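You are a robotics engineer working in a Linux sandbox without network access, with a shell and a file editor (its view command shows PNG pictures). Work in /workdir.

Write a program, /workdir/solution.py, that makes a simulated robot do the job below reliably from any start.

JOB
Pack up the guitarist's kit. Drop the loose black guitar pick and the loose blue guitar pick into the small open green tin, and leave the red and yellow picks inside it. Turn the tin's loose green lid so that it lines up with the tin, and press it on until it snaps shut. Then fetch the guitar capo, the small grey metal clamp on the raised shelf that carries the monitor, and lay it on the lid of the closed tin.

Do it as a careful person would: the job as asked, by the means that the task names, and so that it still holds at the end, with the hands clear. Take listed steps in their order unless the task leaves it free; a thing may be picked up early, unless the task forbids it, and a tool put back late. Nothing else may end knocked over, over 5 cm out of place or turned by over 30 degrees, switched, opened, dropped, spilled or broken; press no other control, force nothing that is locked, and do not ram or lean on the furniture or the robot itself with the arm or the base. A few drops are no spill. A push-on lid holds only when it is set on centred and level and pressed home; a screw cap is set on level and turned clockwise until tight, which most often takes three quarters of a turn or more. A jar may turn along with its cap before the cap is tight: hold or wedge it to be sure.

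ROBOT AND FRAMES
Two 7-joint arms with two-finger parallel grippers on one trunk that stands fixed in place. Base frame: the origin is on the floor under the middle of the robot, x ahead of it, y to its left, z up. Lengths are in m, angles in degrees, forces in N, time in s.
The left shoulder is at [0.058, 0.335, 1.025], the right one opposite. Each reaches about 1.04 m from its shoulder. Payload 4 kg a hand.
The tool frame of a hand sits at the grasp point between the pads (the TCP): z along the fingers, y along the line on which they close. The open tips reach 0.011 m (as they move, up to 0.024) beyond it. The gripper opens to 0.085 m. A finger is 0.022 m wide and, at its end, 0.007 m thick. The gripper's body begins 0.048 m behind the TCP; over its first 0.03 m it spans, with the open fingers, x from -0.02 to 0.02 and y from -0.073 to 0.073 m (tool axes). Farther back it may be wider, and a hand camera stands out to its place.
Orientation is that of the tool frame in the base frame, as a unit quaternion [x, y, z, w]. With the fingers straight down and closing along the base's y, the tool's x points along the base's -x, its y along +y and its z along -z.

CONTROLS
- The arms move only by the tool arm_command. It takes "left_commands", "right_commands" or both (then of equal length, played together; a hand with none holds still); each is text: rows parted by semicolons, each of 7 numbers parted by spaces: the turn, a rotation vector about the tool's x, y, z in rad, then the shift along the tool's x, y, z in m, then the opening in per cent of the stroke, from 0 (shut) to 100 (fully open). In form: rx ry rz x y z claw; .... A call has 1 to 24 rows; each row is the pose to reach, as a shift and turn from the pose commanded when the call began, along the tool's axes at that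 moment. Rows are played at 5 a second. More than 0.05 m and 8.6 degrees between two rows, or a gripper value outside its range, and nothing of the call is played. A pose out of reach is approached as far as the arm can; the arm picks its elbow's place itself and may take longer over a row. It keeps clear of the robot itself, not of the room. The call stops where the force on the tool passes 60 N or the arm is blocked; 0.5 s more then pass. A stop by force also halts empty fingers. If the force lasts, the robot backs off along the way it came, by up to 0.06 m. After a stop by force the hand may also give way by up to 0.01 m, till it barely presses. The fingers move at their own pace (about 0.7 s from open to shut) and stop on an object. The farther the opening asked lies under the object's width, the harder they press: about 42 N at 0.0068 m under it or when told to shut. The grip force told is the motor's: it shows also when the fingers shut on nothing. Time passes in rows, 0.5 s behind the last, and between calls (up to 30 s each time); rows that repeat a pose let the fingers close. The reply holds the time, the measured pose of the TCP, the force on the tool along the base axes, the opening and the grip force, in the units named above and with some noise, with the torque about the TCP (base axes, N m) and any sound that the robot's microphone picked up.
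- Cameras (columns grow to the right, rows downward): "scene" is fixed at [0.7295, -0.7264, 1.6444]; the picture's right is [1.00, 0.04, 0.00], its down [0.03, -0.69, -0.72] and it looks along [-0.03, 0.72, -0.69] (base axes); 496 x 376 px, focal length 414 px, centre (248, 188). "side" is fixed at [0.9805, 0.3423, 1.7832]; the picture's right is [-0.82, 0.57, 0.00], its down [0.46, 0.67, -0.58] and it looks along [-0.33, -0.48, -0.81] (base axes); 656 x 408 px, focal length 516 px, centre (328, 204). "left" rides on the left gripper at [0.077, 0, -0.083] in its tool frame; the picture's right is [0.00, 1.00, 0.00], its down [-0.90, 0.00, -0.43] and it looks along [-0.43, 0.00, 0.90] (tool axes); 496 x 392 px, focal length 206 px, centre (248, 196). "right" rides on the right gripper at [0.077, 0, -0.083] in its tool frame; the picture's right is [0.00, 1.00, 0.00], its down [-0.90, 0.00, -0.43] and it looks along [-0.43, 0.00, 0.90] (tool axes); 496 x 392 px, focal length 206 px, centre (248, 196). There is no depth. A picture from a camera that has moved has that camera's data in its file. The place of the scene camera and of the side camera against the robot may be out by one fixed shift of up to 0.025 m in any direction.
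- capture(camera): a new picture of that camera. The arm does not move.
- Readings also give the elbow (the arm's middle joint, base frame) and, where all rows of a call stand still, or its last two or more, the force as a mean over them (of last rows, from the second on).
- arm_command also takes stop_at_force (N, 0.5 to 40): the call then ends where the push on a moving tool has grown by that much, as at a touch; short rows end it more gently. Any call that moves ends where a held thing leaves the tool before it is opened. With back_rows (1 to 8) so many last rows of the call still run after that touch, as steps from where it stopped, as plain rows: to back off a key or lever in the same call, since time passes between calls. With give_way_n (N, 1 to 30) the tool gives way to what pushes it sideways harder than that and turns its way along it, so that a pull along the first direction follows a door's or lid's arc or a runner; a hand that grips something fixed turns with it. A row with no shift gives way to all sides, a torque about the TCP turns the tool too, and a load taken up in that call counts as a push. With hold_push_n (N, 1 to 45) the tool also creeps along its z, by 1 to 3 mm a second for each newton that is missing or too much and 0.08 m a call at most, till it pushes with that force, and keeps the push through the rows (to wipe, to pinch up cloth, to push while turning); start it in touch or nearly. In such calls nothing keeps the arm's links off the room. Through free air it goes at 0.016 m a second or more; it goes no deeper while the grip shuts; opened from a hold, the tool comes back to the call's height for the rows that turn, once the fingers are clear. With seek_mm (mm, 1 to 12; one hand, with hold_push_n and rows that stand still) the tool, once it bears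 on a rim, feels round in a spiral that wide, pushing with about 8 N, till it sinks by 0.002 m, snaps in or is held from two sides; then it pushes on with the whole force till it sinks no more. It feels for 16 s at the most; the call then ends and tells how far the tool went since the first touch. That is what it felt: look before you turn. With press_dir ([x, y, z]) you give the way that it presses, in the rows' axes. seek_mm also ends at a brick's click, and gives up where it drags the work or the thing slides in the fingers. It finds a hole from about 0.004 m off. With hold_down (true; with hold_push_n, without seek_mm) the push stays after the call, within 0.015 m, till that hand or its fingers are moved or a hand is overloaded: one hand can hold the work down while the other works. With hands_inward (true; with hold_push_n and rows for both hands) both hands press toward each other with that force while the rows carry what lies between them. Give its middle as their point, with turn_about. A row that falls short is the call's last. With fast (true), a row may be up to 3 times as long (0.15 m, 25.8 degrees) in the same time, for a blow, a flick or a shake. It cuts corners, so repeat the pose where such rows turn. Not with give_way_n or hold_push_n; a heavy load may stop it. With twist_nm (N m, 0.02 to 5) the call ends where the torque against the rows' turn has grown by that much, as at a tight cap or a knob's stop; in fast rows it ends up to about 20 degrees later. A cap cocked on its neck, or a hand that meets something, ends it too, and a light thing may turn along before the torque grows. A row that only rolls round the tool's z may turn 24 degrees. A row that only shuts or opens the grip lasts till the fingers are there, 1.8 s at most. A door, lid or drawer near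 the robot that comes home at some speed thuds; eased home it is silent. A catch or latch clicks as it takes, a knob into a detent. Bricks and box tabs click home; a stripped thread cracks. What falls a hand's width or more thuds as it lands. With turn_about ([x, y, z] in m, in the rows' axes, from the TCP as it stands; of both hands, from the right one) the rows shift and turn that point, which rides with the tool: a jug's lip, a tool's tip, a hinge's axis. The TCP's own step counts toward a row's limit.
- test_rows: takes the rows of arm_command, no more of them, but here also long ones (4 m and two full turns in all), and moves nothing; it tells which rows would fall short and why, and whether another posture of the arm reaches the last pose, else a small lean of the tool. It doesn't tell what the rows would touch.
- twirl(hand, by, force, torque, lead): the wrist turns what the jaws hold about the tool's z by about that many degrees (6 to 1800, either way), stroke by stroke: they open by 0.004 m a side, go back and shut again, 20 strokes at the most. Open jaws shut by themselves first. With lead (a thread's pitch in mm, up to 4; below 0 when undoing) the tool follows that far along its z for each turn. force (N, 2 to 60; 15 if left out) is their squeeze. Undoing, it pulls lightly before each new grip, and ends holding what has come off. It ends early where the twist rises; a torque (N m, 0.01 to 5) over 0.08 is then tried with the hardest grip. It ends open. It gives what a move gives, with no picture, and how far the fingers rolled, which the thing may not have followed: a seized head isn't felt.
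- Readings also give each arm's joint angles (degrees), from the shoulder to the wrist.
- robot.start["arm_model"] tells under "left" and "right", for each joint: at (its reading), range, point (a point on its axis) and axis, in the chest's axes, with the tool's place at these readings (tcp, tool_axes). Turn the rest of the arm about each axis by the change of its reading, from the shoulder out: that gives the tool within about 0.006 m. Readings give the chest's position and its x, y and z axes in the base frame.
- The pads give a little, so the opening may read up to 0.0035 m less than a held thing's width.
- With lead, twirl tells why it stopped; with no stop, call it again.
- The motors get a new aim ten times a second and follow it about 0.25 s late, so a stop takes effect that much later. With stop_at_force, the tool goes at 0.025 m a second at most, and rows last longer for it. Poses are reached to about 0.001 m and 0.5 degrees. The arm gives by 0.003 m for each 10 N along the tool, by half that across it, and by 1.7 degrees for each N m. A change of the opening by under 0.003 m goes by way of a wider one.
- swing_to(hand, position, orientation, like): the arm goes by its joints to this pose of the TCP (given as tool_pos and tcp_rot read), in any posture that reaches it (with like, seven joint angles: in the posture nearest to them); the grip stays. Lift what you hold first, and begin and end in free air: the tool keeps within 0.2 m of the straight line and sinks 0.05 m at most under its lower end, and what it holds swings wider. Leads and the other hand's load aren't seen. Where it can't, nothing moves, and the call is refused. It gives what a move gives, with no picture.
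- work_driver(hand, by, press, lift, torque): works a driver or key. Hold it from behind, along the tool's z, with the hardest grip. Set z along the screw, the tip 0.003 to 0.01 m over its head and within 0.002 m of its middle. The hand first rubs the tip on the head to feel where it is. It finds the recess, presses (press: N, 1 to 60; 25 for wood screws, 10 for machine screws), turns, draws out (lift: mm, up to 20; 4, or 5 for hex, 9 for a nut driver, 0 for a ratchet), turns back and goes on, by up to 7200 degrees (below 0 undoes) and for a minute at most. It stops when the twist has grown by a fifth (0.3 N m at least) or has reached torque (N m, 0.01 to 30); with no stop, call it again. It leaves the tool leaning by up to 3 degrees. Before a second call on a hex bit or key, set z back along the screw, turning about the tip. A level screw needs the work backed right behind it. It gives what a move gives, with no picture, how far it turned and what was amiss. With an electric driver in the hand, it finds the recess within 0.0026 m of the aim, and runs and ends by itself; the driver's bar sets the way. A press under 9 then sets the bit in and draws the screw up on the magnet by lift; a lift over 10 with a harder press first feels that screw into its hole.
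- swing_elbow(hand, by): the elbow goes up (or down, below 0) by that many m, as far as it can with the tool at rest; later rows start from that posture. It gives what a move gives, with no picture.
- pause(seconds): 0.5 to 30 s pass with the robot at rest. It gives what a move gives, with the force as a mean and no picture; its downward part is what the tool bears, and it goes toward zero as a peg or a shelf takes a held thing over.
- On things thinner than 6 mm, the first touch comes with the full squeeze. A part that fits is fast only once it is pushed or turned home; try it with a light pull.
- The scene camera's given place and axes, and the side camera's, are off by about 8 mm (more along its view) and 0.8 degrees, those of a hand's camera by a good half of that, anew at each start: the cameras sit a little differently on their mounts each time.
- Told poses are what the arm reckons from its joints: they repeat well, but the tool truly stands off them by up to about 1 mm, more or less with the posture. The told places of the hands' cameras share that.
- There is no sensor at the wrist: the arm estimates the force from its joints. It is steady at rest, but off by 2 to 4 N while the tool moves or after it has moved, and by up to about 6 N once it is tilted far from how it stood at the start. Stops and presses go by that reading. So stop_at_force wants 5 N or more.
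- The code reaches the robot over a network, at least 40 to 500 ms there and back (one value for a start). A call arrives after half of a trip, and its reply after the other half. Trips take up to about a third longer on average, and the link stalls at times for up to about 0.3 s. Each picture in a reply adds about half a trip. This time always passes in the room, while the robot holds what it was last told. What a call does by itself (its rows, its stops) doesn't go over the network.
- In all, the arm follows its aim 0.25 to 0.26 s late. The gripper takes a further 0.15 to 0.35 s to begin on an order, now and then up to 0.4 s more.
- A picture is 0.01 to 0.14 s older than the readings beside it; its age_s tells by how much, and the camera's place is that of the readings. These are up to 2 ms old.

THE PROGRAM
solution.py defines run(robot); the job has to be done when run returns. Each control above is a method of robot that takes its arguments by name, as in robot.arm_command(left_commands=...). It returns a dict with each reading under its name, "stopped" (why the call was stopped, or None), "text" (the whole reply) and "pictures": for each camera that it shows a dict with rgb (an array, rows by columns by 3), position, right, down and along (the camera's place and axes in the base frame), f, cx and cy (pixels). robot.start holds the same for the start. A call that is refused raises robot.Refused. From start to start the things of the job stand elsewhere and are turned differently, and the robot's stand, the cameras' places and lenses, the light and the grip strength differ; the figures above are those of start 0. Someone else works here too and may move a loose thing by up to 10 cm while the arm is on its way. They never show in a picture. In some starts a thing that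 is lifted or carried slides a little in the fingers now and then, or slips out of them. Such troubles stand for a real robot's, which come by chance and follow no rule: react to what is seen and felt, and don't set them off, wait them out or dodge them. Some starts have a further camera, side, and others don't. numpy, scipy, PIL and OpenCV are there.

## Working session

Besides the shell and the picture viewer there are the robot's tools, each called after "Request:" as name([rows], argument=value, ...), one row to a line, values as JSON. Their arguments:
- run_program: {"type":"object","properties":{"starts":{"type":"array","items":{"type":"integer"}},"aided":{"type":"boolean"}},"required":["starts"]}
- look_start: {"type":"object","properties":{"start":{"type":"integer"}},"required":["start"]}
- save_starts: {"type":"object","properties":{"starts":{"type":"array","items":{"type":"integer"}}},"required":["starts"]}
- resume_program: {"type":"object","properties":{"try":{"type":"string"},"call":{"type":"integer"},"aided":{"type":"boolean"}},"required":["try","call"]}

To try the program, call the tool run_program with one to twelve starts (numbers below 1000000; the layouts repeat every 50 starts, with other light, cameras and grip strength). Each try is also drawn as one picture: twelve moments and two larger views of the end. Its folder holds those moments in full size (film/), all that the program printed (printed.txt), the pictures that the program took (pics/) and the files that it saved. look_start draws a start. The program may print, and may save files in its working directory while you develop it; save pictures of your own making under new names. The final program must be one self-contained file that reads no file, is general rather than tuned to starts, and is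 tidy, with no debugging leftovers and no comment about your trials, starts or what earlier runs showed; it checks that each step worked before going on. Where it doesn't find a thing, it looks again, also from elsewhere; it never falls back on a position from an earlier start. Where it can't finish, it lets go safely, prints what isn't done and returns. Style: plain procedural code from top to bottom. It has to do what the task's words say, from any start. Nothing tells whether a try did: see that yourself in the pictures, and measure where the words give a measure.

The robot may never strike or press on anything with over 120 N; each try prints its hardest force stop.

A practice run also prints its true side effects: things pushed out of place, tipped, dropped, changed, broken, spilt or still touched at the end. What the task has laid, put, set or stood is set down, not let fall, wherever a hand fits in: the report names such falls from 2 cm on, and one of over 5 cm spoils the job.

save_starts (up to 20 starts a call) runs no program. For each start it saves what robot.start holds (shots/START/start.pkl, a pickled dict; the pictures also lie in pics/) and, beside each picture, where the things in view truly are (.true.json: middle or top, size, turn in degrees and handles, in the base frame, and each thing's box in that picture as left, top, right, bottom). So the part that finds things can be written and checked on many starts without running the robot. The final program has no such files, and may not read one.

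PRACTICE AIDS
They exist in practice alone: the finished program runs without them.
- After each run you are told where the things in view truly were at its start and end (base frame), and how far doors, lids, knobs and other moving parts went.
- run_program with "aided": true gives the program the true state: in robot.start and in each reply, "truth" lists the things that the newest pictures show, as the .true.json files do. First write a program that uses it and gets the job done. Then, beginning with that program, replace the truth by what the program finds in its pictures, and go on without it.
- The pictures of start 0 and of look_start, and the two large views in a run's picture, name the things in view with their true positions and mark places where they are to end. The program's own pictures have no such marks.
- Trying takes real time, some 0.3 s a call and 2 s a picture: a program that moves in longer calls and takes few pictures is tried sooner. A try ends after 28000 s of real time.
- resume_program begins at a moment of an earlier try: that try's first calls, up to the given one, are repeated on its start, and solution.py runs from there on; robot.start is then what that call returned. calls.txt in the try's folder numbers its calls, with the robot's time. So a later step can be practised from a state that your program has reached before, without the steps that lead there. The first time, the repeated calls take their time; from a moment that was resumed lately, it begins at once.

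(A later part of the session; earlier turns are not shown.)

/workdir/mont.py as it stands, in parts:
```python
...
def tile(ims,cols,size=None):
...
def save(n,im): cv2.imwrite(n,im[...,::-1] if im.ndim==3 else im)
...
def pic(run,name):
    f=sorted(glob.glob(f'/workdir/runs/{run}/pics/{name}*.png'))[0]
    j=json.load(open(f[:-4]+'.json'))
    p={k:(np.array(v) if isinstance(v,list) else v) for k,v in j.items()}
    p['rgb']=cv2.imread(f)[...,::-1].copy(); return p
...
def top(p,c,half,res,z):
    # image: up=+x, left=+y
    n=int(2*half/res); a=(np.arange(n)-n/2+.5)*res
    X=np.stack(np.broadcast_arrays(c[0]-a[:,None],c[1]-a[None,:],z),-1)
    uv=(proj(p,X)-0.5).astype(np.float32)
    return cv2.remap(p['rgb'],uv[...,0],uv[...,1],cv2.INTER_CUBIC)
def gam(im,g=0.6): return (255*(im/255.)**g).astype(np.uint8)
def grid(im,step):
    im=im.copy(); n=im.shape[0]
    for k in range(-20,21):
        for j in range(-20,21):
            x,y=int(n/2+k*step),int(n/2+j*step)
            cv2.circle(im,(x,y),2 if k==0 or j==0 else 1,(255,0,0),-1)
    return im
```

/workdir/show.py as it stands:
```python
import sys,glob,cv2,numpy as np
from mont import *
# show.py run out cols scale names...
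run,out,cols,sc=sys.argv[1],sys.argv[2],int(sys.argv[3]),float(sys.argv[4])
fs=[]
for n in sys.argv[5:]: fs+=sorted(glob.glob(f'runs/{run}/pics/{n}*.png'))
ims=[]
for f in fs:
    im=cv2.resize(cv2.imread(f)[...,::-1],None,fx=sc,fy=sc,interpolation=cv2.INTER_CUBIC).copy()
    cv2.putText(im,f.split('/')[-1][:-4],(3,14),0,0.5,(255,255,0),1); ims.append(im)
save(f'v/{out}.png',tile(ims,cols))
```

View /workdir/v/a.png

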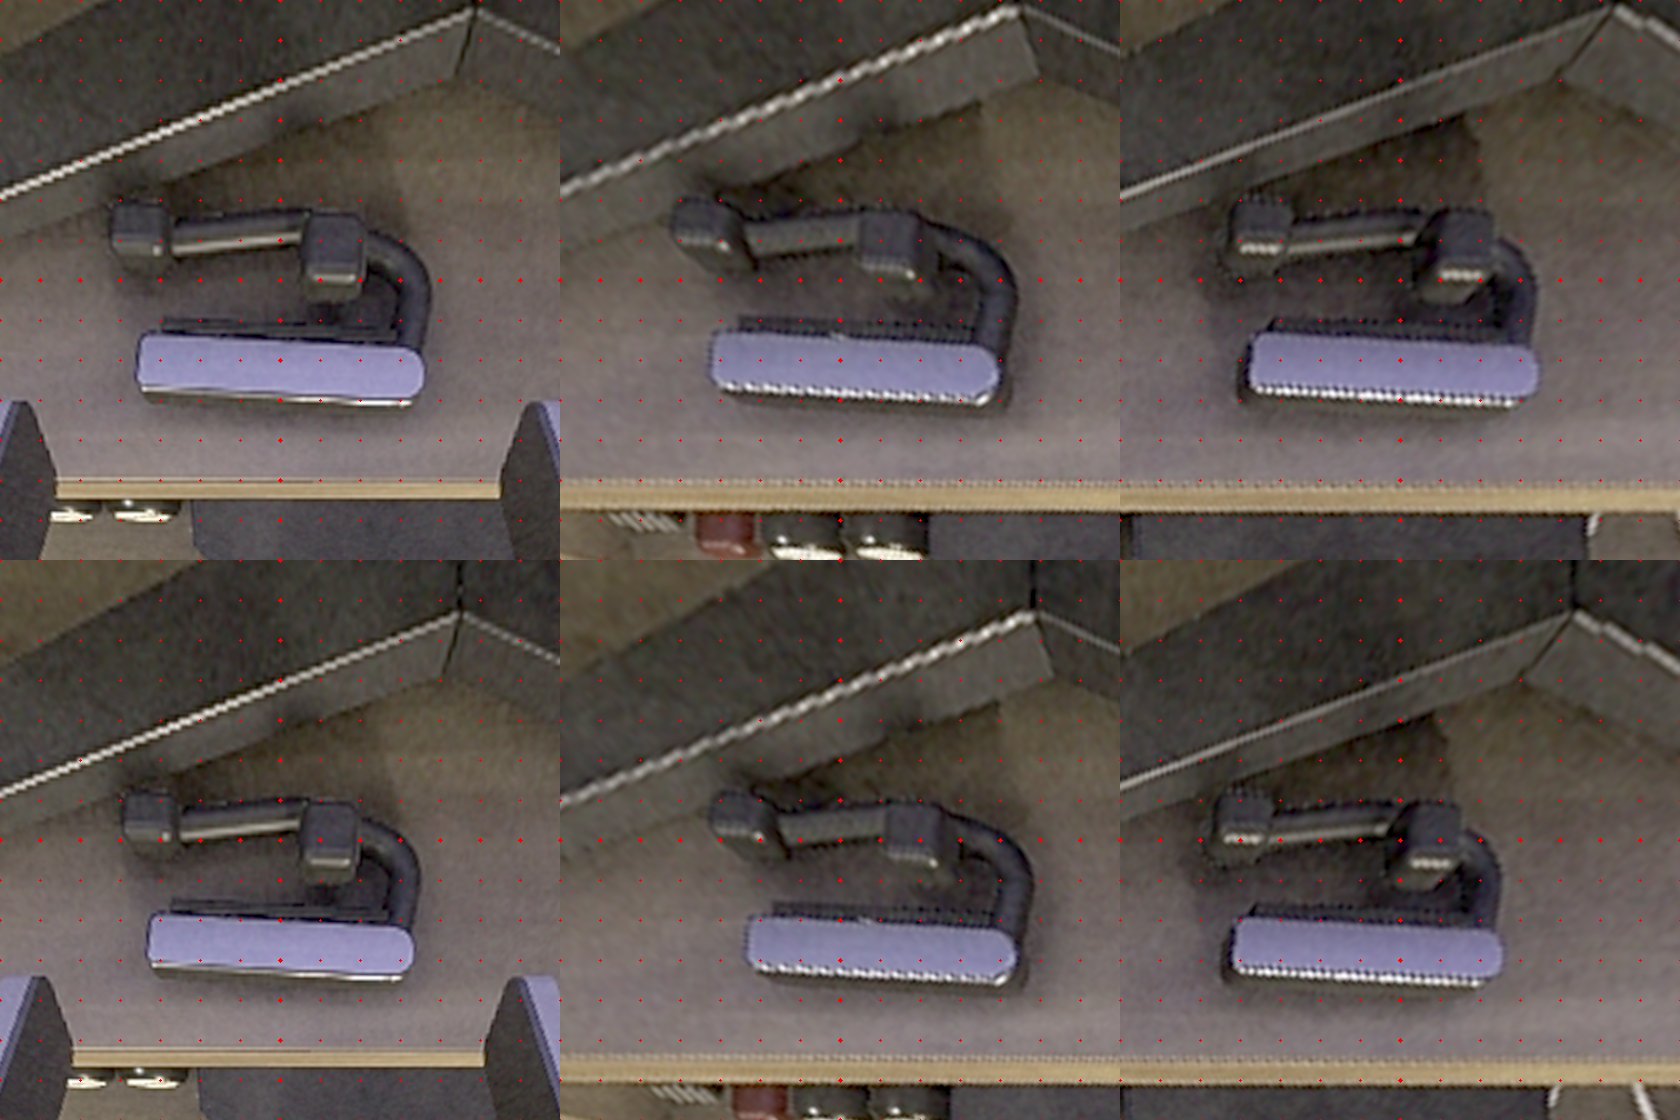

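View /workdir/v/b.png

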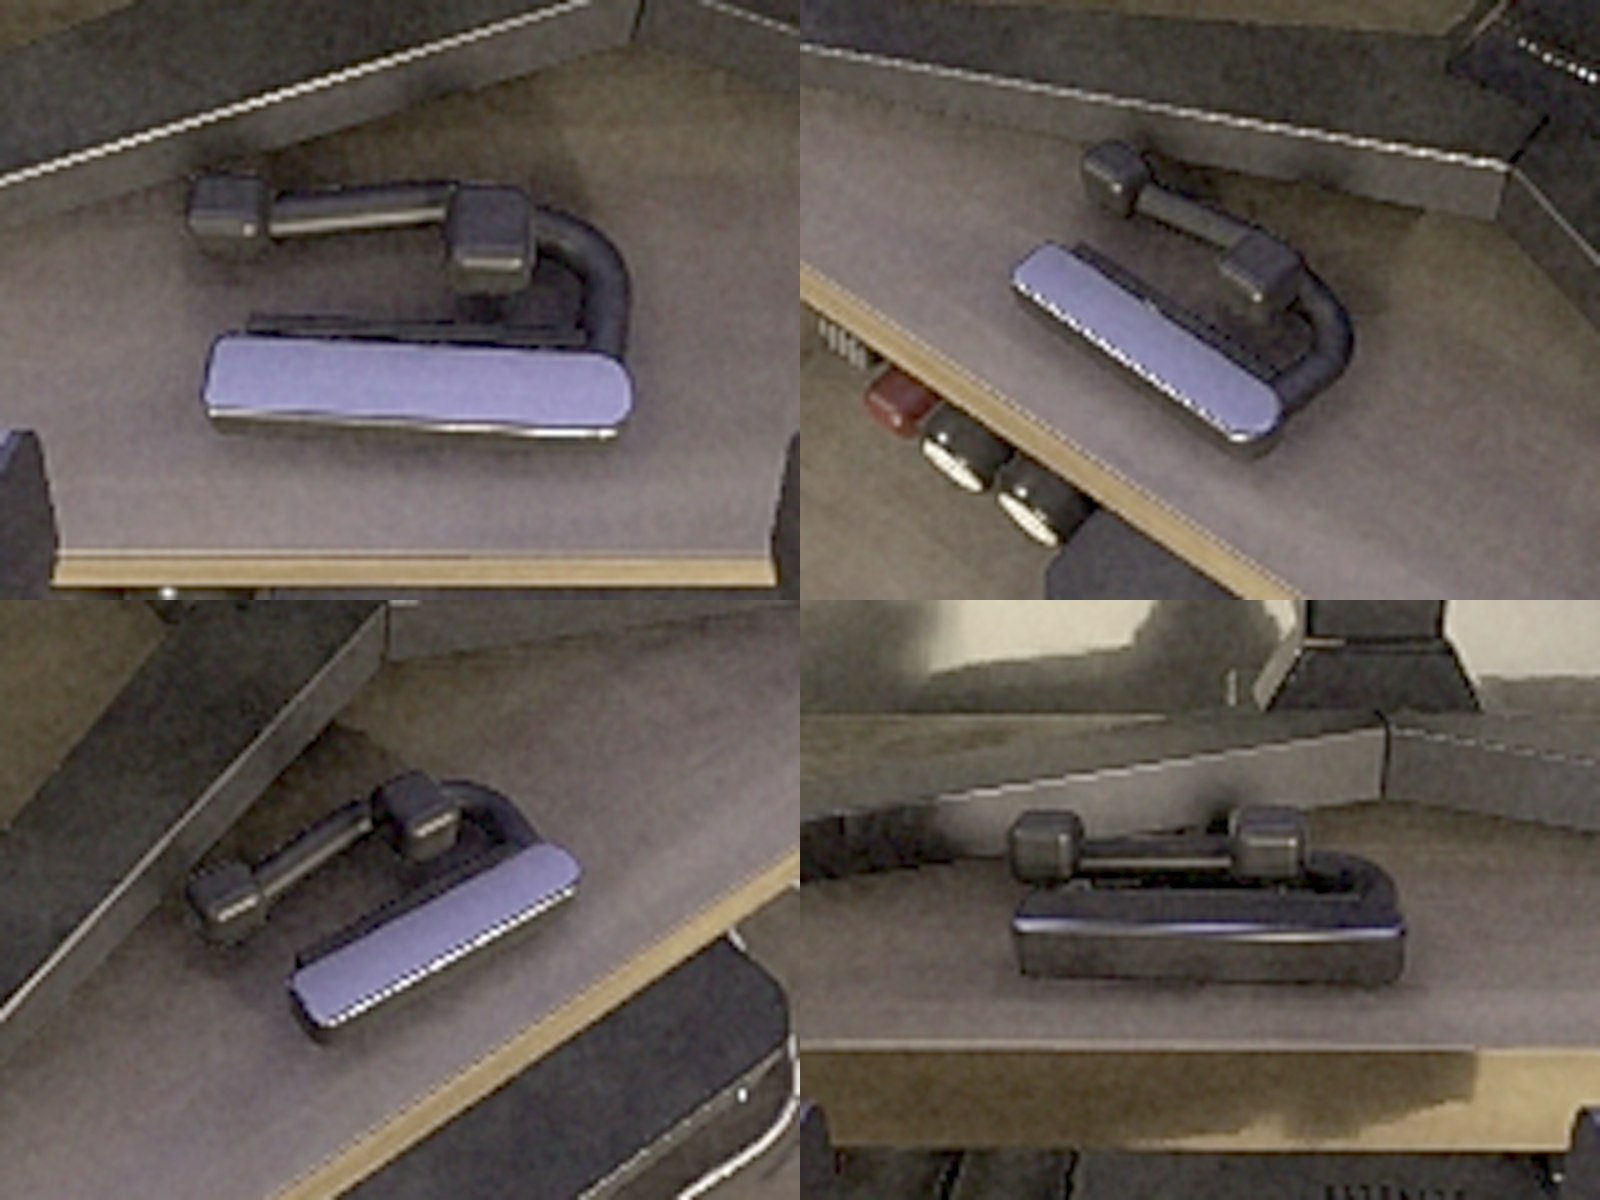

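```bash
cd /workdir; cat > lib0.py <<'E'
import numpy as np, pickle, time
from scipy.spatial.transform import Rotation as Rot
np.set_printoptions(precision=4,suppress=True,linewidth=200)
DESK=0.82
def frame(az,tilt,cam_up=False):
    az,tilt=np.radians([az,tilt])
    z=np.array([np.cos(az)*np.sin(tilt),np.sin(az)*np.sin(tilt),-np.cos(tilt)])
    y=np.array([-np.sin(az),np.cos(az),0])*(-1 if cam_up else 1)
    return np.column_stack([np.cross(y,z),y,z])
G={}
def init(robot):
    G['robot']=robot; G['r']=robot.start; G['truth']=robot.start.get('truth')
    for h in('left','right'): G[h]=pose(h); G[h+'claw']=robot.start[h+'_finger_gap']/0.0851*100
def pose(h): return np.array(G['r'][h+'_tool_pos']),Rot.from_quat(G['r'][h+'_tcp_rot']).as_matrix()
def rows(h,p,R,claw,step=0.045,hold=0):
    p0,R0=G[h]; d=R0.T@(np.array(p)-p0); w=Rot.from_matrix(R0.T@R).as_rotvec()
    n=int(max(1,np.ceil(np.linalg.norm(d)/step),np.ceil(np.degrees(np.linalg.norm(w))/8)))
    return ';'.join(' '.join(f'{v:.5f}' for v in [*(w*min(k,n)/n),*(d*min(k,n)/n),claw]) for k in range(1,n+1+hold))
def note(tag,h,r):
    G['r']=r; G['truth']=r.get('truth')
    extra=[l for l in r['text'].split('\n') if not l.startswith(('left','right','chest','time'))]
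    print(tag,f"t={r['time']}",'stop:',r['stopped'],'pos',r[h+'_tool_pos'],'F',r[h+'_force'],'gap',r[h+'_finger_gap'],r[h+'_finger_force'],'q',r[h+'_joint angles'],extra)
def go(h,p=None,R=None,claw=None,step=0.045,hold=0,tag='go',**k):
    p=G[h][0] if p is None else np.array(p,float); R=G[h][1] if R is None else R
    claw=min(100,G[h+'claw']) if claw is None else claw
    r=G['robot'].arm_command(**{h+'_commands':rows(h,p,R,claw,step,hold)},**k); note(f'{tag} {p}',h,r)
    G[h+'claw']=claw
    G[h]=pose(h) if r['stopped'] or 'hold_push_n' in k else (p,R)
    return r
def up(h,dz,**k): return go(h,G[h][0]+[0,0,dz],**k)
def swing(h,p,R,**k):
    r=G['robot'].swing_to(hand=h,position=list(map(float,p)),orientation=list(map(float,Rot.from_matrix(R).as_quat())),**k); note('swing',h,r)
    G[h]=(np.array(p,float),R); return r
def cap(c):
    r=G['robot'].capture(camera=c); G['truth']=r.get('truth'); return r['pictures'][c]
def things(name): return [t for t in G['truth'] if t['name']==name]
def tell(*names):
    for n in names:
        for t in things(n): print('   TRUE',n,t['centre'],t['yaw'],t['tilt'],t['foot_top_z'])
def tip(g): return 0.0245-(0.0572-np.sqrt(0.0572**2-(g/2-0.005)**2))
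def corner(R,g):
    # offset from TCP to the middle of the lowest finger edge
    s=-np.sign(R[2,0]) if abs(R[2,0])>0.02 else 0
    return R[:,2]*tip(g)+R[:,0]*0.011*s
E
cat > e1.py <<'E'
def pinch(h,c,az,tilt,up_):
    R=frame(az,tilt,up_)
    p=np.array([c[0],c[1],DESK])-corner(R,0.038)
    swing(h,p+[0,0,0.1],R)
    go(h,p+[0,0,0.008],R,45)
    go(h,p+[0,0,-0.006],R,45,step=0.002,stop_at_force=5,tag='touch')
    print('  touch dz',pose(h)[0]-p)
    go(h,hold=3,tag='still')
    cap(h)
    go(h,claw=0,hold=3,tag='shut')
    cap(h); tell('guitar pick')
    up(h,0.03,step=0.01); cap(h); tell('guitar pick')
def run(robot):
    init(robot)
    for g in (100,80,60,45,30,15,0):
        go('left',[0.6,0.35,0.853],frame(0,0),g,hold=2)
        go('left',[0.6,0.35,0.825],step=0.002,stop_at_force=5,tag='touch')
        go('left',hold=3,tag='still')
        go('left',[0.6,0.35,0.853])
    up('left',0.1)
    pinch('left',[0.654,0.042],-76+90,0,False)
    up('left',0.05)
    go('left',[0.542,0.092,0.9],frame(4,0))
    go('left',[0.542,0.092,0.853]); go('left',claw=42,hold=3); cap('left'); tell('guitar pick','pick tin')
    go('left',[0.542,0.092,0.95]); go('left',[0.45,0.3,1.1])
    pinch('right',[0.542,0.0],-122+90,30,True)
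    cap('scene')
E
cat lib0.py e1.py > solution.py
```

```text
(no output)
```

Request:
run_program(starts=[0], aided=true)

```text
start 0: the program ran to its end; ended at 87 s after 55 calls; force stops 0; side effects: none; picture: runs/004_start0/film.png
truly, at the start (base frame, m): guitar pick middle [0.654, 0.042, 0.821], turned -76.0 degrees; pick tin middle [0.542, 0.092, 0.83], turned 4.0 degrees; guitar pick middle [0.542, 0.0, 0.821], turned -122.0 degrees; guitar capo middle [0.988, -0.308, 0.987], turned -93.0 degrees; tin lid middle [0.63, 0.2, 0.824], turned -90.0 degrees; guitar pick middle [0.542, 0.111, 0.825], turned 94.0 degrees; guitar pick middle [0.545, 0.075, 0.825], turned 94.0 degrees
truly, at the end (base frame, m): guitar pick middle [0.53, 0.09, 0.831], turned 4.0 degrees; pick tin middle [0.543, 0.092, 0.83], turned 4.0 degrees; guitar pick middle [0.545, -0.002, 0.821], turned -124.0 degrees; guitar capo middle [0.988, -0.308, 0.987], turned -93.0 degrees; tin lid middle [0.63, 0.2, 0.824], turned -90.0 degrees; guitar pick middle [0.546, 0.075, 0.825], turned 94.0 degrees; guitar pick middle [0.543, 0.111, 0.825], turned 94.0 degrees; ctrl key middle [0.71, -0.128, 0.827], slid to -0.0 (shut 0.0, open 0.002); fn key middle [0.71, -0.153, 0.827], slid to -0.0 (shut 0.0, open 0.002); shift key middle [0.728, -0.135, 0.827], slid to -0.0 (shut 0.0, open 0.002); caps key middle [0.747, -0.131, 0.827], slid to -0.0 (shut 0.0, open 0.002); alt key middle [0.71, -0.176, 0.827], slid to -0.0 (shut 0.0, open 0.002); letter z key middle [0.728, -0.165, 0.827], slid to -0.0 (shut 0.0, open 0.002); letter a key middle [0.747, -0.156, 0.827], slid to -0.0 (shut 0.0, open 0.002); tab key middle [0.765, -0.128, 0.827], slid to -0.0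 (shut 0.0, open 0.002); letter x key middle [0.728, -0.183, 0.827], slid to -0.0 (shut 0.0, open 0.002)
truly, parts that move: adapter drawer slides from 0 (shut) to 165 (open) mm: 0 at the start, 0 to 0 on the way, 0 at the end; input load knob turns from 0 (shut) to 270 (open) degrees: 190 at the start, 190 to 190 on the way, 190 at the end; low cut knob turns from 0 (shut) to 270 (open) degrees: 68 at the start, 68 to 68 on the way, 68 at the end; bass knob turns from 0 (shut) to 270 (open) degrees: 135 at the start, 135 to 135 on the way, 135 at the end; treble knob turns from 0 (shut) to 270 (open) degrees: 175 at the start, 175 to 175 on the way, 175 at the end; threshold knob turns from 0 (shut) to 270 (open) degrees: 150 at the start, 150 to 150 on the way, 150 at the end; ctrl key slides from 0 (shut) to 2 (open) mm: -0 at the start, -0 to -0 on the way, -0 at the end; shift key slides from 0 (shut) to 2 (open) mm: -0 at the start, -0 to -0 on the way, -0 at the end
 -122.0 0 [0.82, 0.821]
   TRUE guitar pick [0.546, 0.075, 0.825] 94.0 0 [0.824, 0.825]
   TRUE guitar pick [0.543, 0.111, 0.825] 94.0 0 [0.824, 0.825]
   TRUE pick tin [0.543, 0.092, 0.83] 4.0 0 [0.82, 0.84]
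go [0.542 0.092 0.95 ] t=64.0 stop: None pos [0.5422, 0.0919, 0.9499] F [0.8, 1.4, 0.5] gap 0.036 0.0 q [11.0, 38.2, -27.7, 74.4, 17.4, 71.4, 136.7] []
go [0.45 0.3  1.1 ] t=66.2 stop: None pos [0.4493, 0.2998, 1.0999] F [0.9, 0.8, 0.8] gap 0.036 0.1 q [-19.5, 12.8, -30.2, 83.9, 6.1, 85.0, 165.2] []
swing t=77.3 stop: None pos [0.54, 0.0011, 0.9451] F [2.5, 0.4, 2.5] gap 0.0851 0.0 q [82.2, 51.5, 66.3, 80.2, -22.0, 59.3, -56.2] []
go [0.5404 0.001  0.8532] t=79.1 stop: None pos [0.5404, 0.0006, 0.8528] F [0.9, 1.0, 1.9] gap 0.0384 0.1 q [80.8, 58.0, 60.9, 85.8, -26.0, 48.7, -57.3] []
touch [0.5404 0.001  0.8392] t=81.2 stop: stopped in row 7 (right hand): the force on the tool changed by as much as was asked; the commanded pose now lies on the row's line, as far along as the tool got pos [0.5406, 0.0011, 0.8453] F [0.1, 0.1, 3.0] gap 0.0384 0.1 q [80.6, 58.6, 60.4, 86.0, -26.3, 47.9, -57.5] ["stopped in row 7 (right hand): the force on the tool changed by as much as was asked; the commanded pose now lies on the row's line, as far along as the tool got"]
  touch dz [0.0002 0.0001 0.0001]
still [0.5406 0.0011 0.8453] t=82.6 stop: None pos [0.5407, 0.0012, 0.8453] F [0.1, -0.1, 2.8] gap 0.0384 0.1 q [80.6, 58.6, 60.4, 85.9, -26.3, 47.9, -57.5] []
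shut [0.5406 0.0011 0.8453] t=85.0 stop: None pos [0.541, 0.0018, 0.8472] F [0.2, 0.8, 5.7] gap 0.0 31.6 q [80.6, 58.5, 60.5, 85.9, -26.2, 48.0, -57.5] []
   TRUE guitar pick [0.53, 0.09, 0.831] 4.0 90 [0.816, 0.846]
   TRUE guitar pick [0.545, -0.001, 0.821] -124.0 0 [0.82, 0.821]
   TRUE guitar pick [0.546, 0.075, 0.825] 94.0 0 [0.824, 0.825]
   TRUE guitar pick [0.543, 0.111, 0.825] 94.0 0 [0.824, 0.825]
go [0.5406 0.0011 0.8753] t=86.2 stop: stopped in row 3 (right hand): the held thing left the tool; the commanded pose is now the measured one pos [0.5409, -0.0003, 0.8531] F [0.3, -0.3, 2.3] gap 0.0 31.2 q [80.6, 57.8, 60.7, 85.9, -25.7, 48.4, -57.4] ['stopped in row 3 (right hand): the held thing left the tool; the commanded pose is now the measured one']
   TRUE guitar pick [0.53, 0.09, 0.831] 4.0 90 [0.816, 0.846]
   TRUE guitar pick [0.545, -0.002, 0.821] -124.0 0 [0.82, 0.821]
   TRUE guitar pick [0.546, 0.075, 0.825] 94.0 0 [0.824, 0.825]
   TRUE guitar pick [0.543, 0.111, 0.825] 94.0 0 [0.824, 0.825]
```

```bash
cd /workdir; sed -e 's/stopped in row.*as far along as the tool got/TOUCH/; s/ q \[.*//' runs/004_start0/printed.txt | cut -c1-260 | head -70; grep -o "\['.*" runs/004_start0/printed.txt | sort | uniq -c; python3 show.py 004_start0 a 3 1.3 0[1-9]
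```

```text
go [0.6   0.35  0.853] t=2.8 stop: None pos [0.5998, 0.3506, 0.8528] F [1.1, -0.2, -0.3] gap 0.0851 0.2
touch [0.6   0.35  0.825] t=6.2 stop: TOUCH"]
still [0.5996 0.3506 0.8307] t=7.6 stop: None pos [0.5996, 0.3506, 0.8308] F [-0.6, -1.3, 0.1] gap 0.0851 0.1
go [0.6   0.35  0.853] t=8.4 stop: None pos [0.5996, 0.35, 0.8531] F [0.7, -0.2, 0.4] gap 0.0851 0.1
go [0.6   0.35  0.853] t=10.0 stop: None pos [0.5996, 0.35, 0.853] F [0.6, 0.0, 0.9] gap 0.0685 0.0
touch [0.6   0.35  0.825] t=13.1 stop: TOUCH"]
still [0.6002 0.3502 0.8368] t=14.5 stop: None pos [0.6003, 0.3502, 0.8368] F [-0.4, 0.6, 0.7] gap 0.0685 0.6
go [0.6   0.35  0.853] t=15.3 stop: None pos [0.5999, 0.35, 0.8536] F [-0.3, -0.2, -0.3] gap 0.0685 0.1
go [0.6   0.35  0.853] t=16.5 stop: None pos [0.5999, 0.3495, 0.8533] F [0.7, 0.5, -1.0] gap 0.0512 0.0
touch [0.6   0.35  0.825] t=19.0 stop: TOUCH"]
still [0.5996 0.35   0.8408] t=20.4 stop: None pos [0.5998, 0.3499, 0.8408] F [0.4, 1.0, 1.2] gap 0.0512 0.6
go [0.6   0.35  0.853] t=21.2 stop: None pos [0.6, 0.3495, 0.852] F [-0.9, 1.3, 0.7] gap 0.0512 0.0
go [0.6   0.35  0.853] t=22.5 stop: None pos [0.6, 0.3493, 0.8525] F [0.3, 0.5, 1.0] gap 0.0384 0.0
touch [0.6   0.35  0.825] t=24.8 stop: TOUCH"]
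still [0.5995 0.3495 0.8431] t=26.2 stop: None pos [0.5998, 0.3494, 0.8431] F [0.5, 0.3, 0.0] gap 0.0384 0.0
go [0.6   0.35  0.853] t=27.0 stop: None pos [0.6006, 0.3508, 0.8528] F [0.4, 1.8, -1.5] gap 0.0384 0.2
go [0.6   0.35  0.853] t=28.2 stop: None pos [0.6005, 0.3503, 0.8527] F [-0.3, 0.2, 1.3] gap 0.0253 0.0
touch [0.6   0.35  0.825] t=30.4 stop: TOUCH"]
still [0.6    0.3501 0.8437] t=31.8 stop: None pos [0.6003, 0.3501, 0.8438] F [-0.4, 0.4, 1.0] gap 0.0253 0.1
go [0.6   0.35  0.853] t=32.6 stop: None pos [0.6009, 0.3502, 0.8526] F [0.5, 0.2, 1.0] gap 0.0253 0.0
go [0.6   0.35  0.853] t=33.8 stop: None pos [0.601, 0.3501, 0.8526] F [0.8, 0.4, 1.0] gap 0.0125 0.1
touch [0.6   0.35  0.825] t=35.7 stop: TOUCH"]
still [0.6005 0.35   0.8442] t=37.1 stop: None pos [0.6005, 0.35, 0.8442] F [1.4, 0.2, 1.5] gap 0.0125 0.1
go [0.6   0.35  0.853] t=37.9 stop: None pos [0.5997, 0.3504, 0.8536] F [-0.9, 0.1, 1.3] gap 0.0125 0.1
go [0.6   0.35  0.853] t=39.1 stop: None pos [0.5996, 0.3498, 0.8526] F [0.2, 0.0, -0.2] gap 0.0 30.0
touch [0.6   0.35  0.825] t=41.3 stop: TOUCH"]
still [0.5994 0.3501 0.8441] t=42.8 stop: None pos [0.5997, 0.35, 0.8442] F [0.4, 0.6, -0.7] gap 0.0 30.2
go [0.6   0.35  0.853] t=43.6 stop: None pos [0.6003, 0.3501, 0.8521] F [0.2, 0.5, 0.1] gap 0.0 30.7
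go [0.6   0.35  0.953] t=44.8 stop: None pos [0.6001, 0.3498, 0.9533] F [-0.4, 1.2, -0.7] gap 0.0 30.4
swing t=47.4 stop: None pos [0.6539, 0.0419, 0.9424] F [0.3, 1.8, 1.6] gap 0.0 31.0
go [0.654  0.042  0.8508] t=48.7 stop: None pos [0.6539, 0.0419, 0.851] F [0.1, 1.8, -0.3] gap 0.0381 0.0
touch [0.654  0.042  0.8368] t=51.0 stop: TOUCH"]
  touch dz [-0.0001  0.     -0.0002]
still [0.6539 0.042  0.8426] t=52.4 stop: None pos [0.654, 0.0418, 0.8426] F [0.8, -0.5, 1.1] gap 0.0381 0.1
shut [0.6539 0.042  0.8426] t=54.6 stop: None pos [0.6567, 0.0414, 0.8524] F [0.2, 2.4, 11.2] gap 0.004 37.4
   TRUE guitar pick [0.656, 0.036, 0.827] -94.0 34 [0.819, 0.835]
   TRUE guitar pick [0.542, 0.0, 0.821] -122.0 0 [0.82, 0.821]
   TRUE guitar pick [0.545, 0.075, 0.825] 94.0 0 [0.824, 0.825]
   TRUE guitar pick [0.542, 0.111, 0.825] 94.0 0 [0.824, 0.825]
go [0.6539 0.042  0.8726] t=56.2 stop: None pos [0.654, 0.0421, 0.8732] F [0.1, -0.8, -0.2] gap 0.0013 34.5
   TRUE guitar pick [0.652, 0.041, 0.846] -160.0 89 [0.832, 0.859]
   TRUE guitar pick [0.542, 0.0, 0.821] -122.0 0 [0.82, 0.821]
   TRUE guitar pick [0.545, 0.075, 0.825] 94.0 0 [0.824, 0.825]
   TRUE guitar pick [0.542, 0.111, 0.825] 94.0 0 [0.824, 0.825]
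go [0.6539 0.042  0.9226] t=57.4 stop: None pos [0.6536, 0.0424, 0.9224] F [1.0, 0.0, -0.1] gap 0.0013 34.5
go [0.542 0.092 0.9  ] t=58.8 stop: None pos [0.541, 0.0921, 0.8999] F [0.8, 0.5, 0.7] gap 0.0013 34.3
go [0.542 0.092 0.853] t=59.8 stop: None pos [0.543, 0.0902, 0.8631] F [-4.1, 1.4, 18.4] gap 0.0013 34.2
go [0.542 0.092 0.853] t=62.6 stop: None pos [0.5429, 0.0906, 0.8638] F [0.6, 0.4, 0.6] gap 0.036 0.1
   TRUE guitar pick [0.53, 0.09, 0.831] 4.0 90 [0.816, 0.846]
   TRUE guitar pick [0.542, 0.0, 0.821] -122.0 0 [0.82, 0.821]
   TRUE guitar pick [0.546, 0.075, 0.825] 94.0 0 [0.824, 0.825]
   TRUE guitar pick [0.543, 0.111, 0.825] 94.0 0 [0.824, 0.825]
   TRUE pick tin [0.543, 0.092, 0.83] 4.0 0 [0.82, 0.84]
go [0.542 0.092 0.95 ] t=64.0 stop: None pos [0.5422, 0.0919, 0.9499] F [0.8, 1.4, 0.5] gap 0.036 0.0
go [0.45 0.3  1.1 ] t=66.2 stop: None pos [0.4493, 0.2998, 1.0999] F [0.9, 0.8, 0.8] gap 0.036 0.1
swing t=77.3 stop: None pos [0.54, 0.0011, 0.9451] F [2.5, 0.4, 2.5] gap 0.0851 0.0
go [0.5404 0.001  0.8532] t=79.1 stop: None pos [0.5404, 0.0006, 0.8528] F [0.9, 1.0, 1.9] gap 0.0384 0.1
touch [0.5404 0.001  0.8392] t=81.2 stop: TOUCH"]
  touch dz [0.0002 0.0001 0.0001]
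still [0.5406 0.0011 0.8453] t=82.6 stop: None pos [0.5407, 0.0012, 0.8453] F [0.1, -0.1, 2.8] gap 0.0384 0.1
shut [0.5406 0.0011 0.8453] t=85.0 stop: None pos [0.541, 0.0018, 0.8472] F [0.2, 0.8, 5.7] gap 0.0 31.6
   TRUE guitar pick [0.53, 0.09, 0.831] 4.0 90 [0.816, 0.846]
   TRUE guitar pick [0.545, -0.001, 0.821] -124.0 0 [0.82, 0.821]
   TRUE guitar pick [0.546, 0.075, 0.825] 94.0 0 [0.824, 0.825]
   TRUE guitar pick [0.543, 0.111, 0.825] 94.0 0 [0.824, 0.825]
go [0.5406 0.0011 0.8753] t=86.2 stop: stopped in row 3 (right hand): the held thing left the tool; the commanded pose is now the measured one pos [0.5409, -0.0003, 0.8531] F [0.3, -0.3, 2.3] gap 0.0 31.2
   TRUE guitar pick [0.53, 0.09, 0.831] 4.0 90 [0.816, 0.846]
   TRUE guitar pick [0.545, -0.002, 0.821] -124.0 0 [0.82, 0.821]
   TRUE guitar pick [0.546, 0.075, 0.825] 94.0 0 [0.824, 0.825]
   TRUE guitar pick [0.543, 0.111, 0.825] 94.0 0 [0.824, 0.825]
      1 ['stopped in row 3 (right hand): the held thing left the tool; the commanded pose is now the measured one']
```

View /workdir/v/a.png

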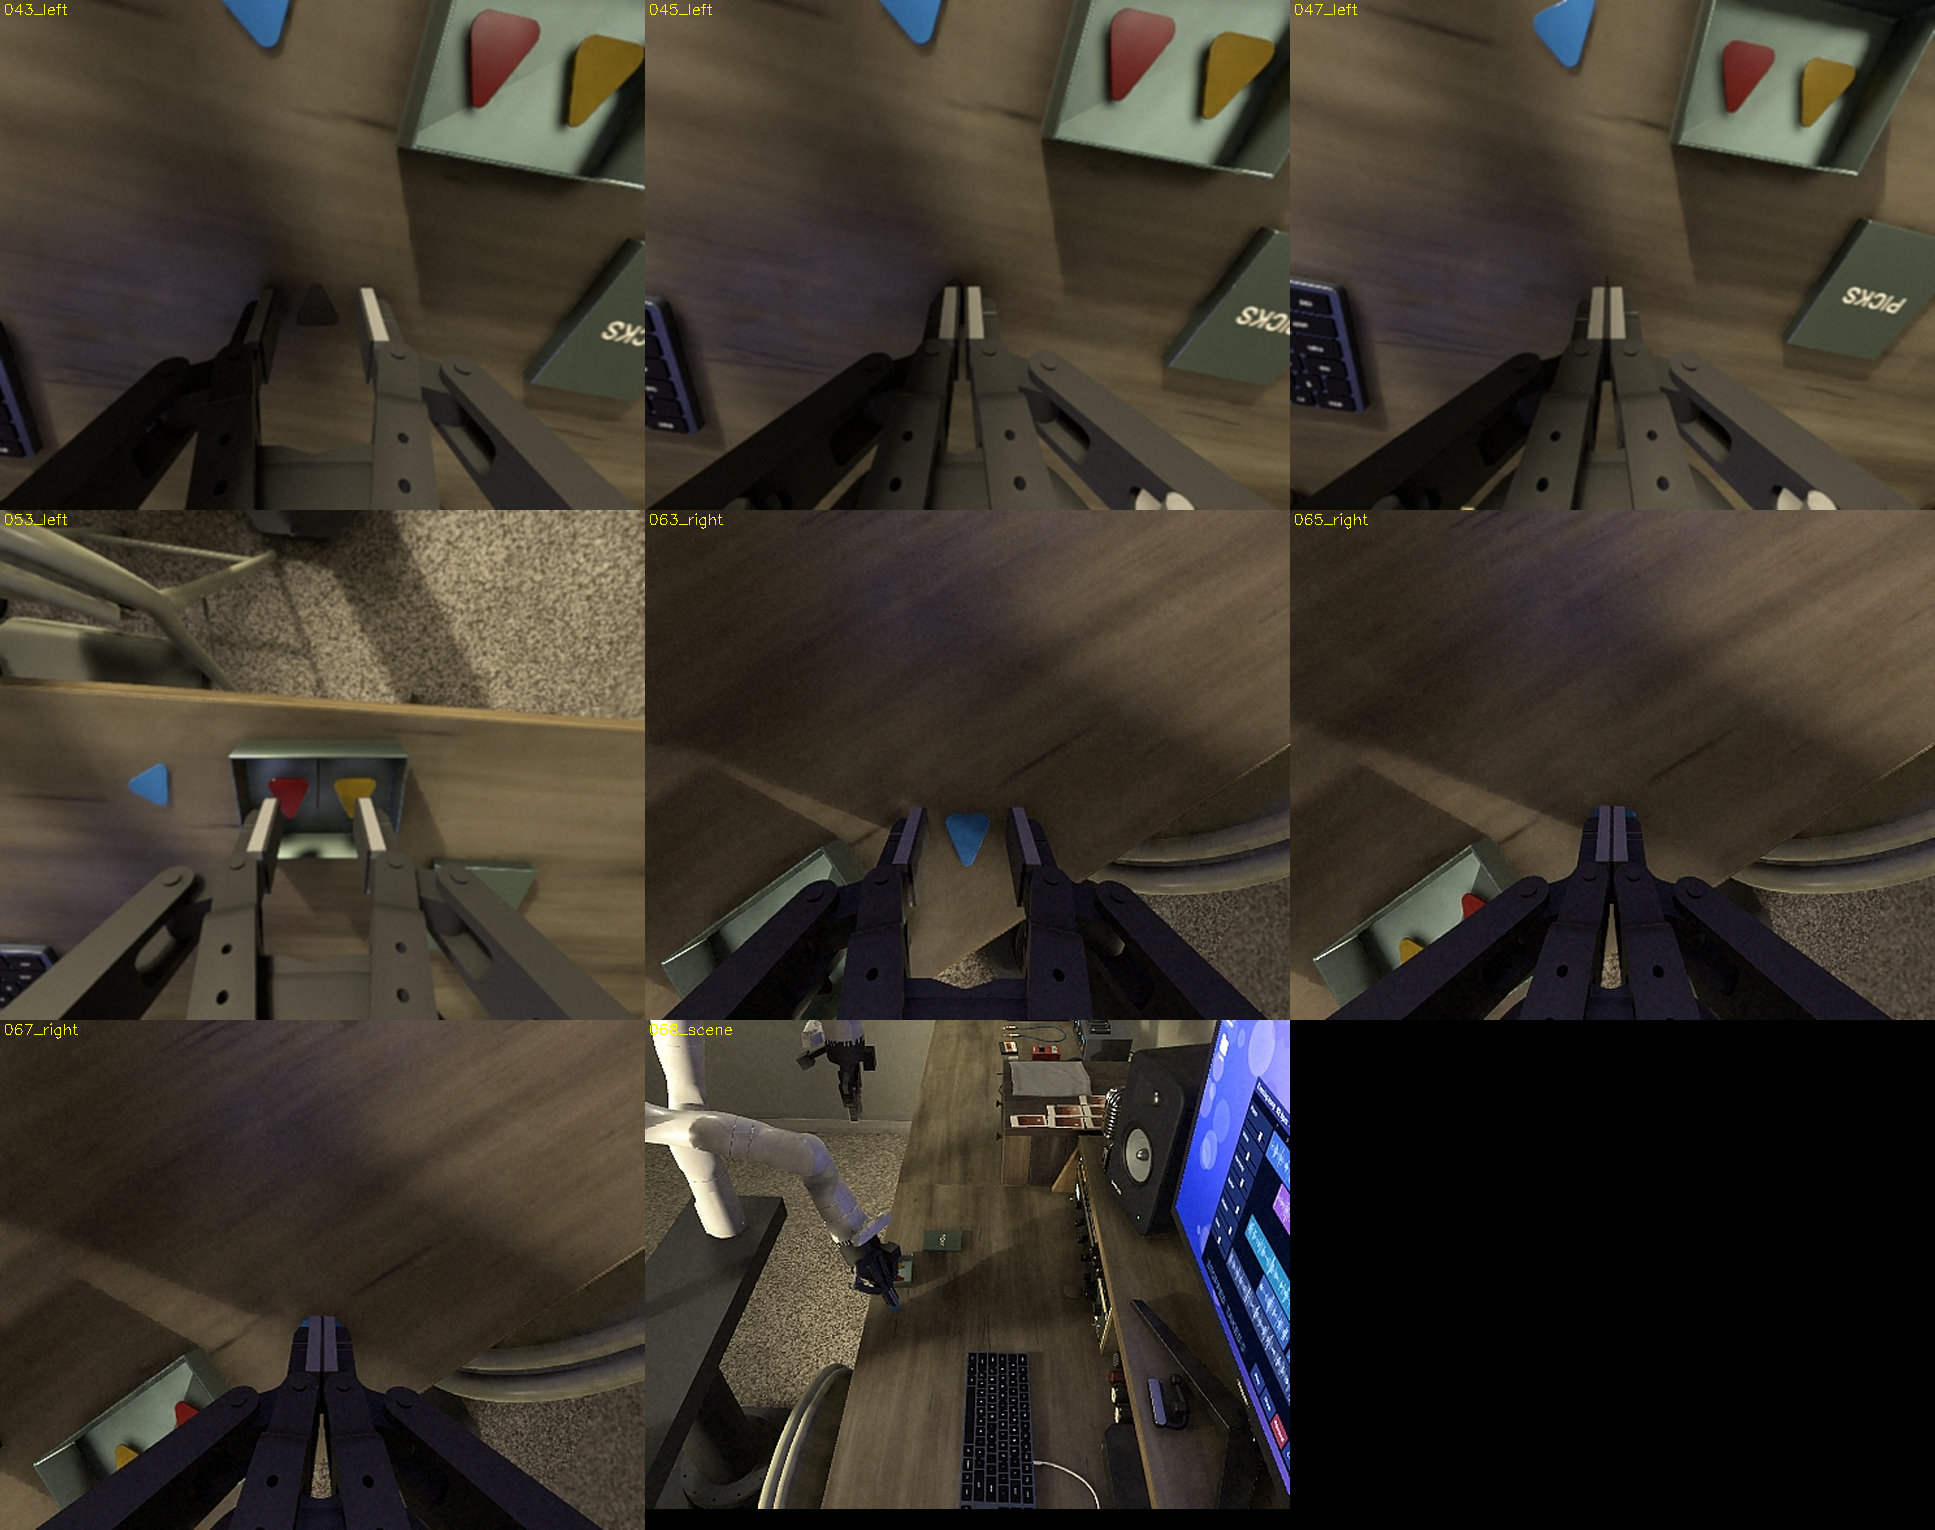

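```bash
cd /workdir; python3 -c "
from mont import *
ims=[grid(gam(top(pic('003_start0',n),c,0.02,0.0001,z)),50) for n,c,z in [('009',[0.542,0.0],0.821),('006',[0.542,0.0],0.821),('009',[0.545,0.075],0.825)]]
ims+=[grid(gam(top(pic('004_start0',n),c,0.02,0.0001,z)),50) for n,c,z in [('063',[0.542,0.0],0.821),('047',[0.545,0.075],0.825),('043',[0.654,0.042],0.821)]]
save('v/a.png',tile(ims,3))
"
cat > e2.py <<'E'
def near(c): 
    ts=things('guitar pick'); return min(ts,key=lambda t:np.linalg.norm(np.array(t['centre'][:2])-c[:2]))
def run(robot):
    init(robot)
    h='left'; c=np.array([0.654,0.042])
    go(h,[0.62,0.05,0.95],frame(-30,0),45)
    for ang,width,under,pre,tilt in [(0,0.026,0.002,0,0),(0,0.026,0.004,0,0),(0,0.026,0.003,0.001,0),(68,0.021,0.002,0,0),(68,0.021,0.004,0,0),(90,0.022,0.003,0,0),(0,0.026,0.003,0,15),(0,0.026,0.003,0,30),(0,0.026,0.003,0.001,30),(0,0.026,0.026,0,0)]:
        cap(h); t=near(c); c=np.array(t['centre'])
        az=(t['yaw']+ang+30+90)%180-90-30
        print('=====',ang,under,pre,tilt,az,t)
        R=frame(az,tilt)
        p=np.array([c[0],c[1],DESK])-corner(R,0.034)
        go(h,p+[0,0,0.04],R,40)
        go(h,p+[0,0,0.005],R,40)
        go(h,p+[0,0,-0.006],R,40,step=0.002,stop_at_force=5,tag='touch')
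        up(h,0.0007-pre,claw=(width-under)/0.00085,hold=3,tag='shut')
        print('   held',near(c))
        r=up(h,0.02,step=0.005); print('   lifted',near(c)); cap(h)
        go(h,G[h][0]+[0,0.08,0]);go(h,G[h][0]-[0,0.08,0]); cap(h);print('   moved',near(c))
        go(h,p+[0,0,0.003]); go(h,claw=42,hold=2); up(h,0.05)
E
cat lib0.py e2.py > solution.py
```

```text
(no output)
```

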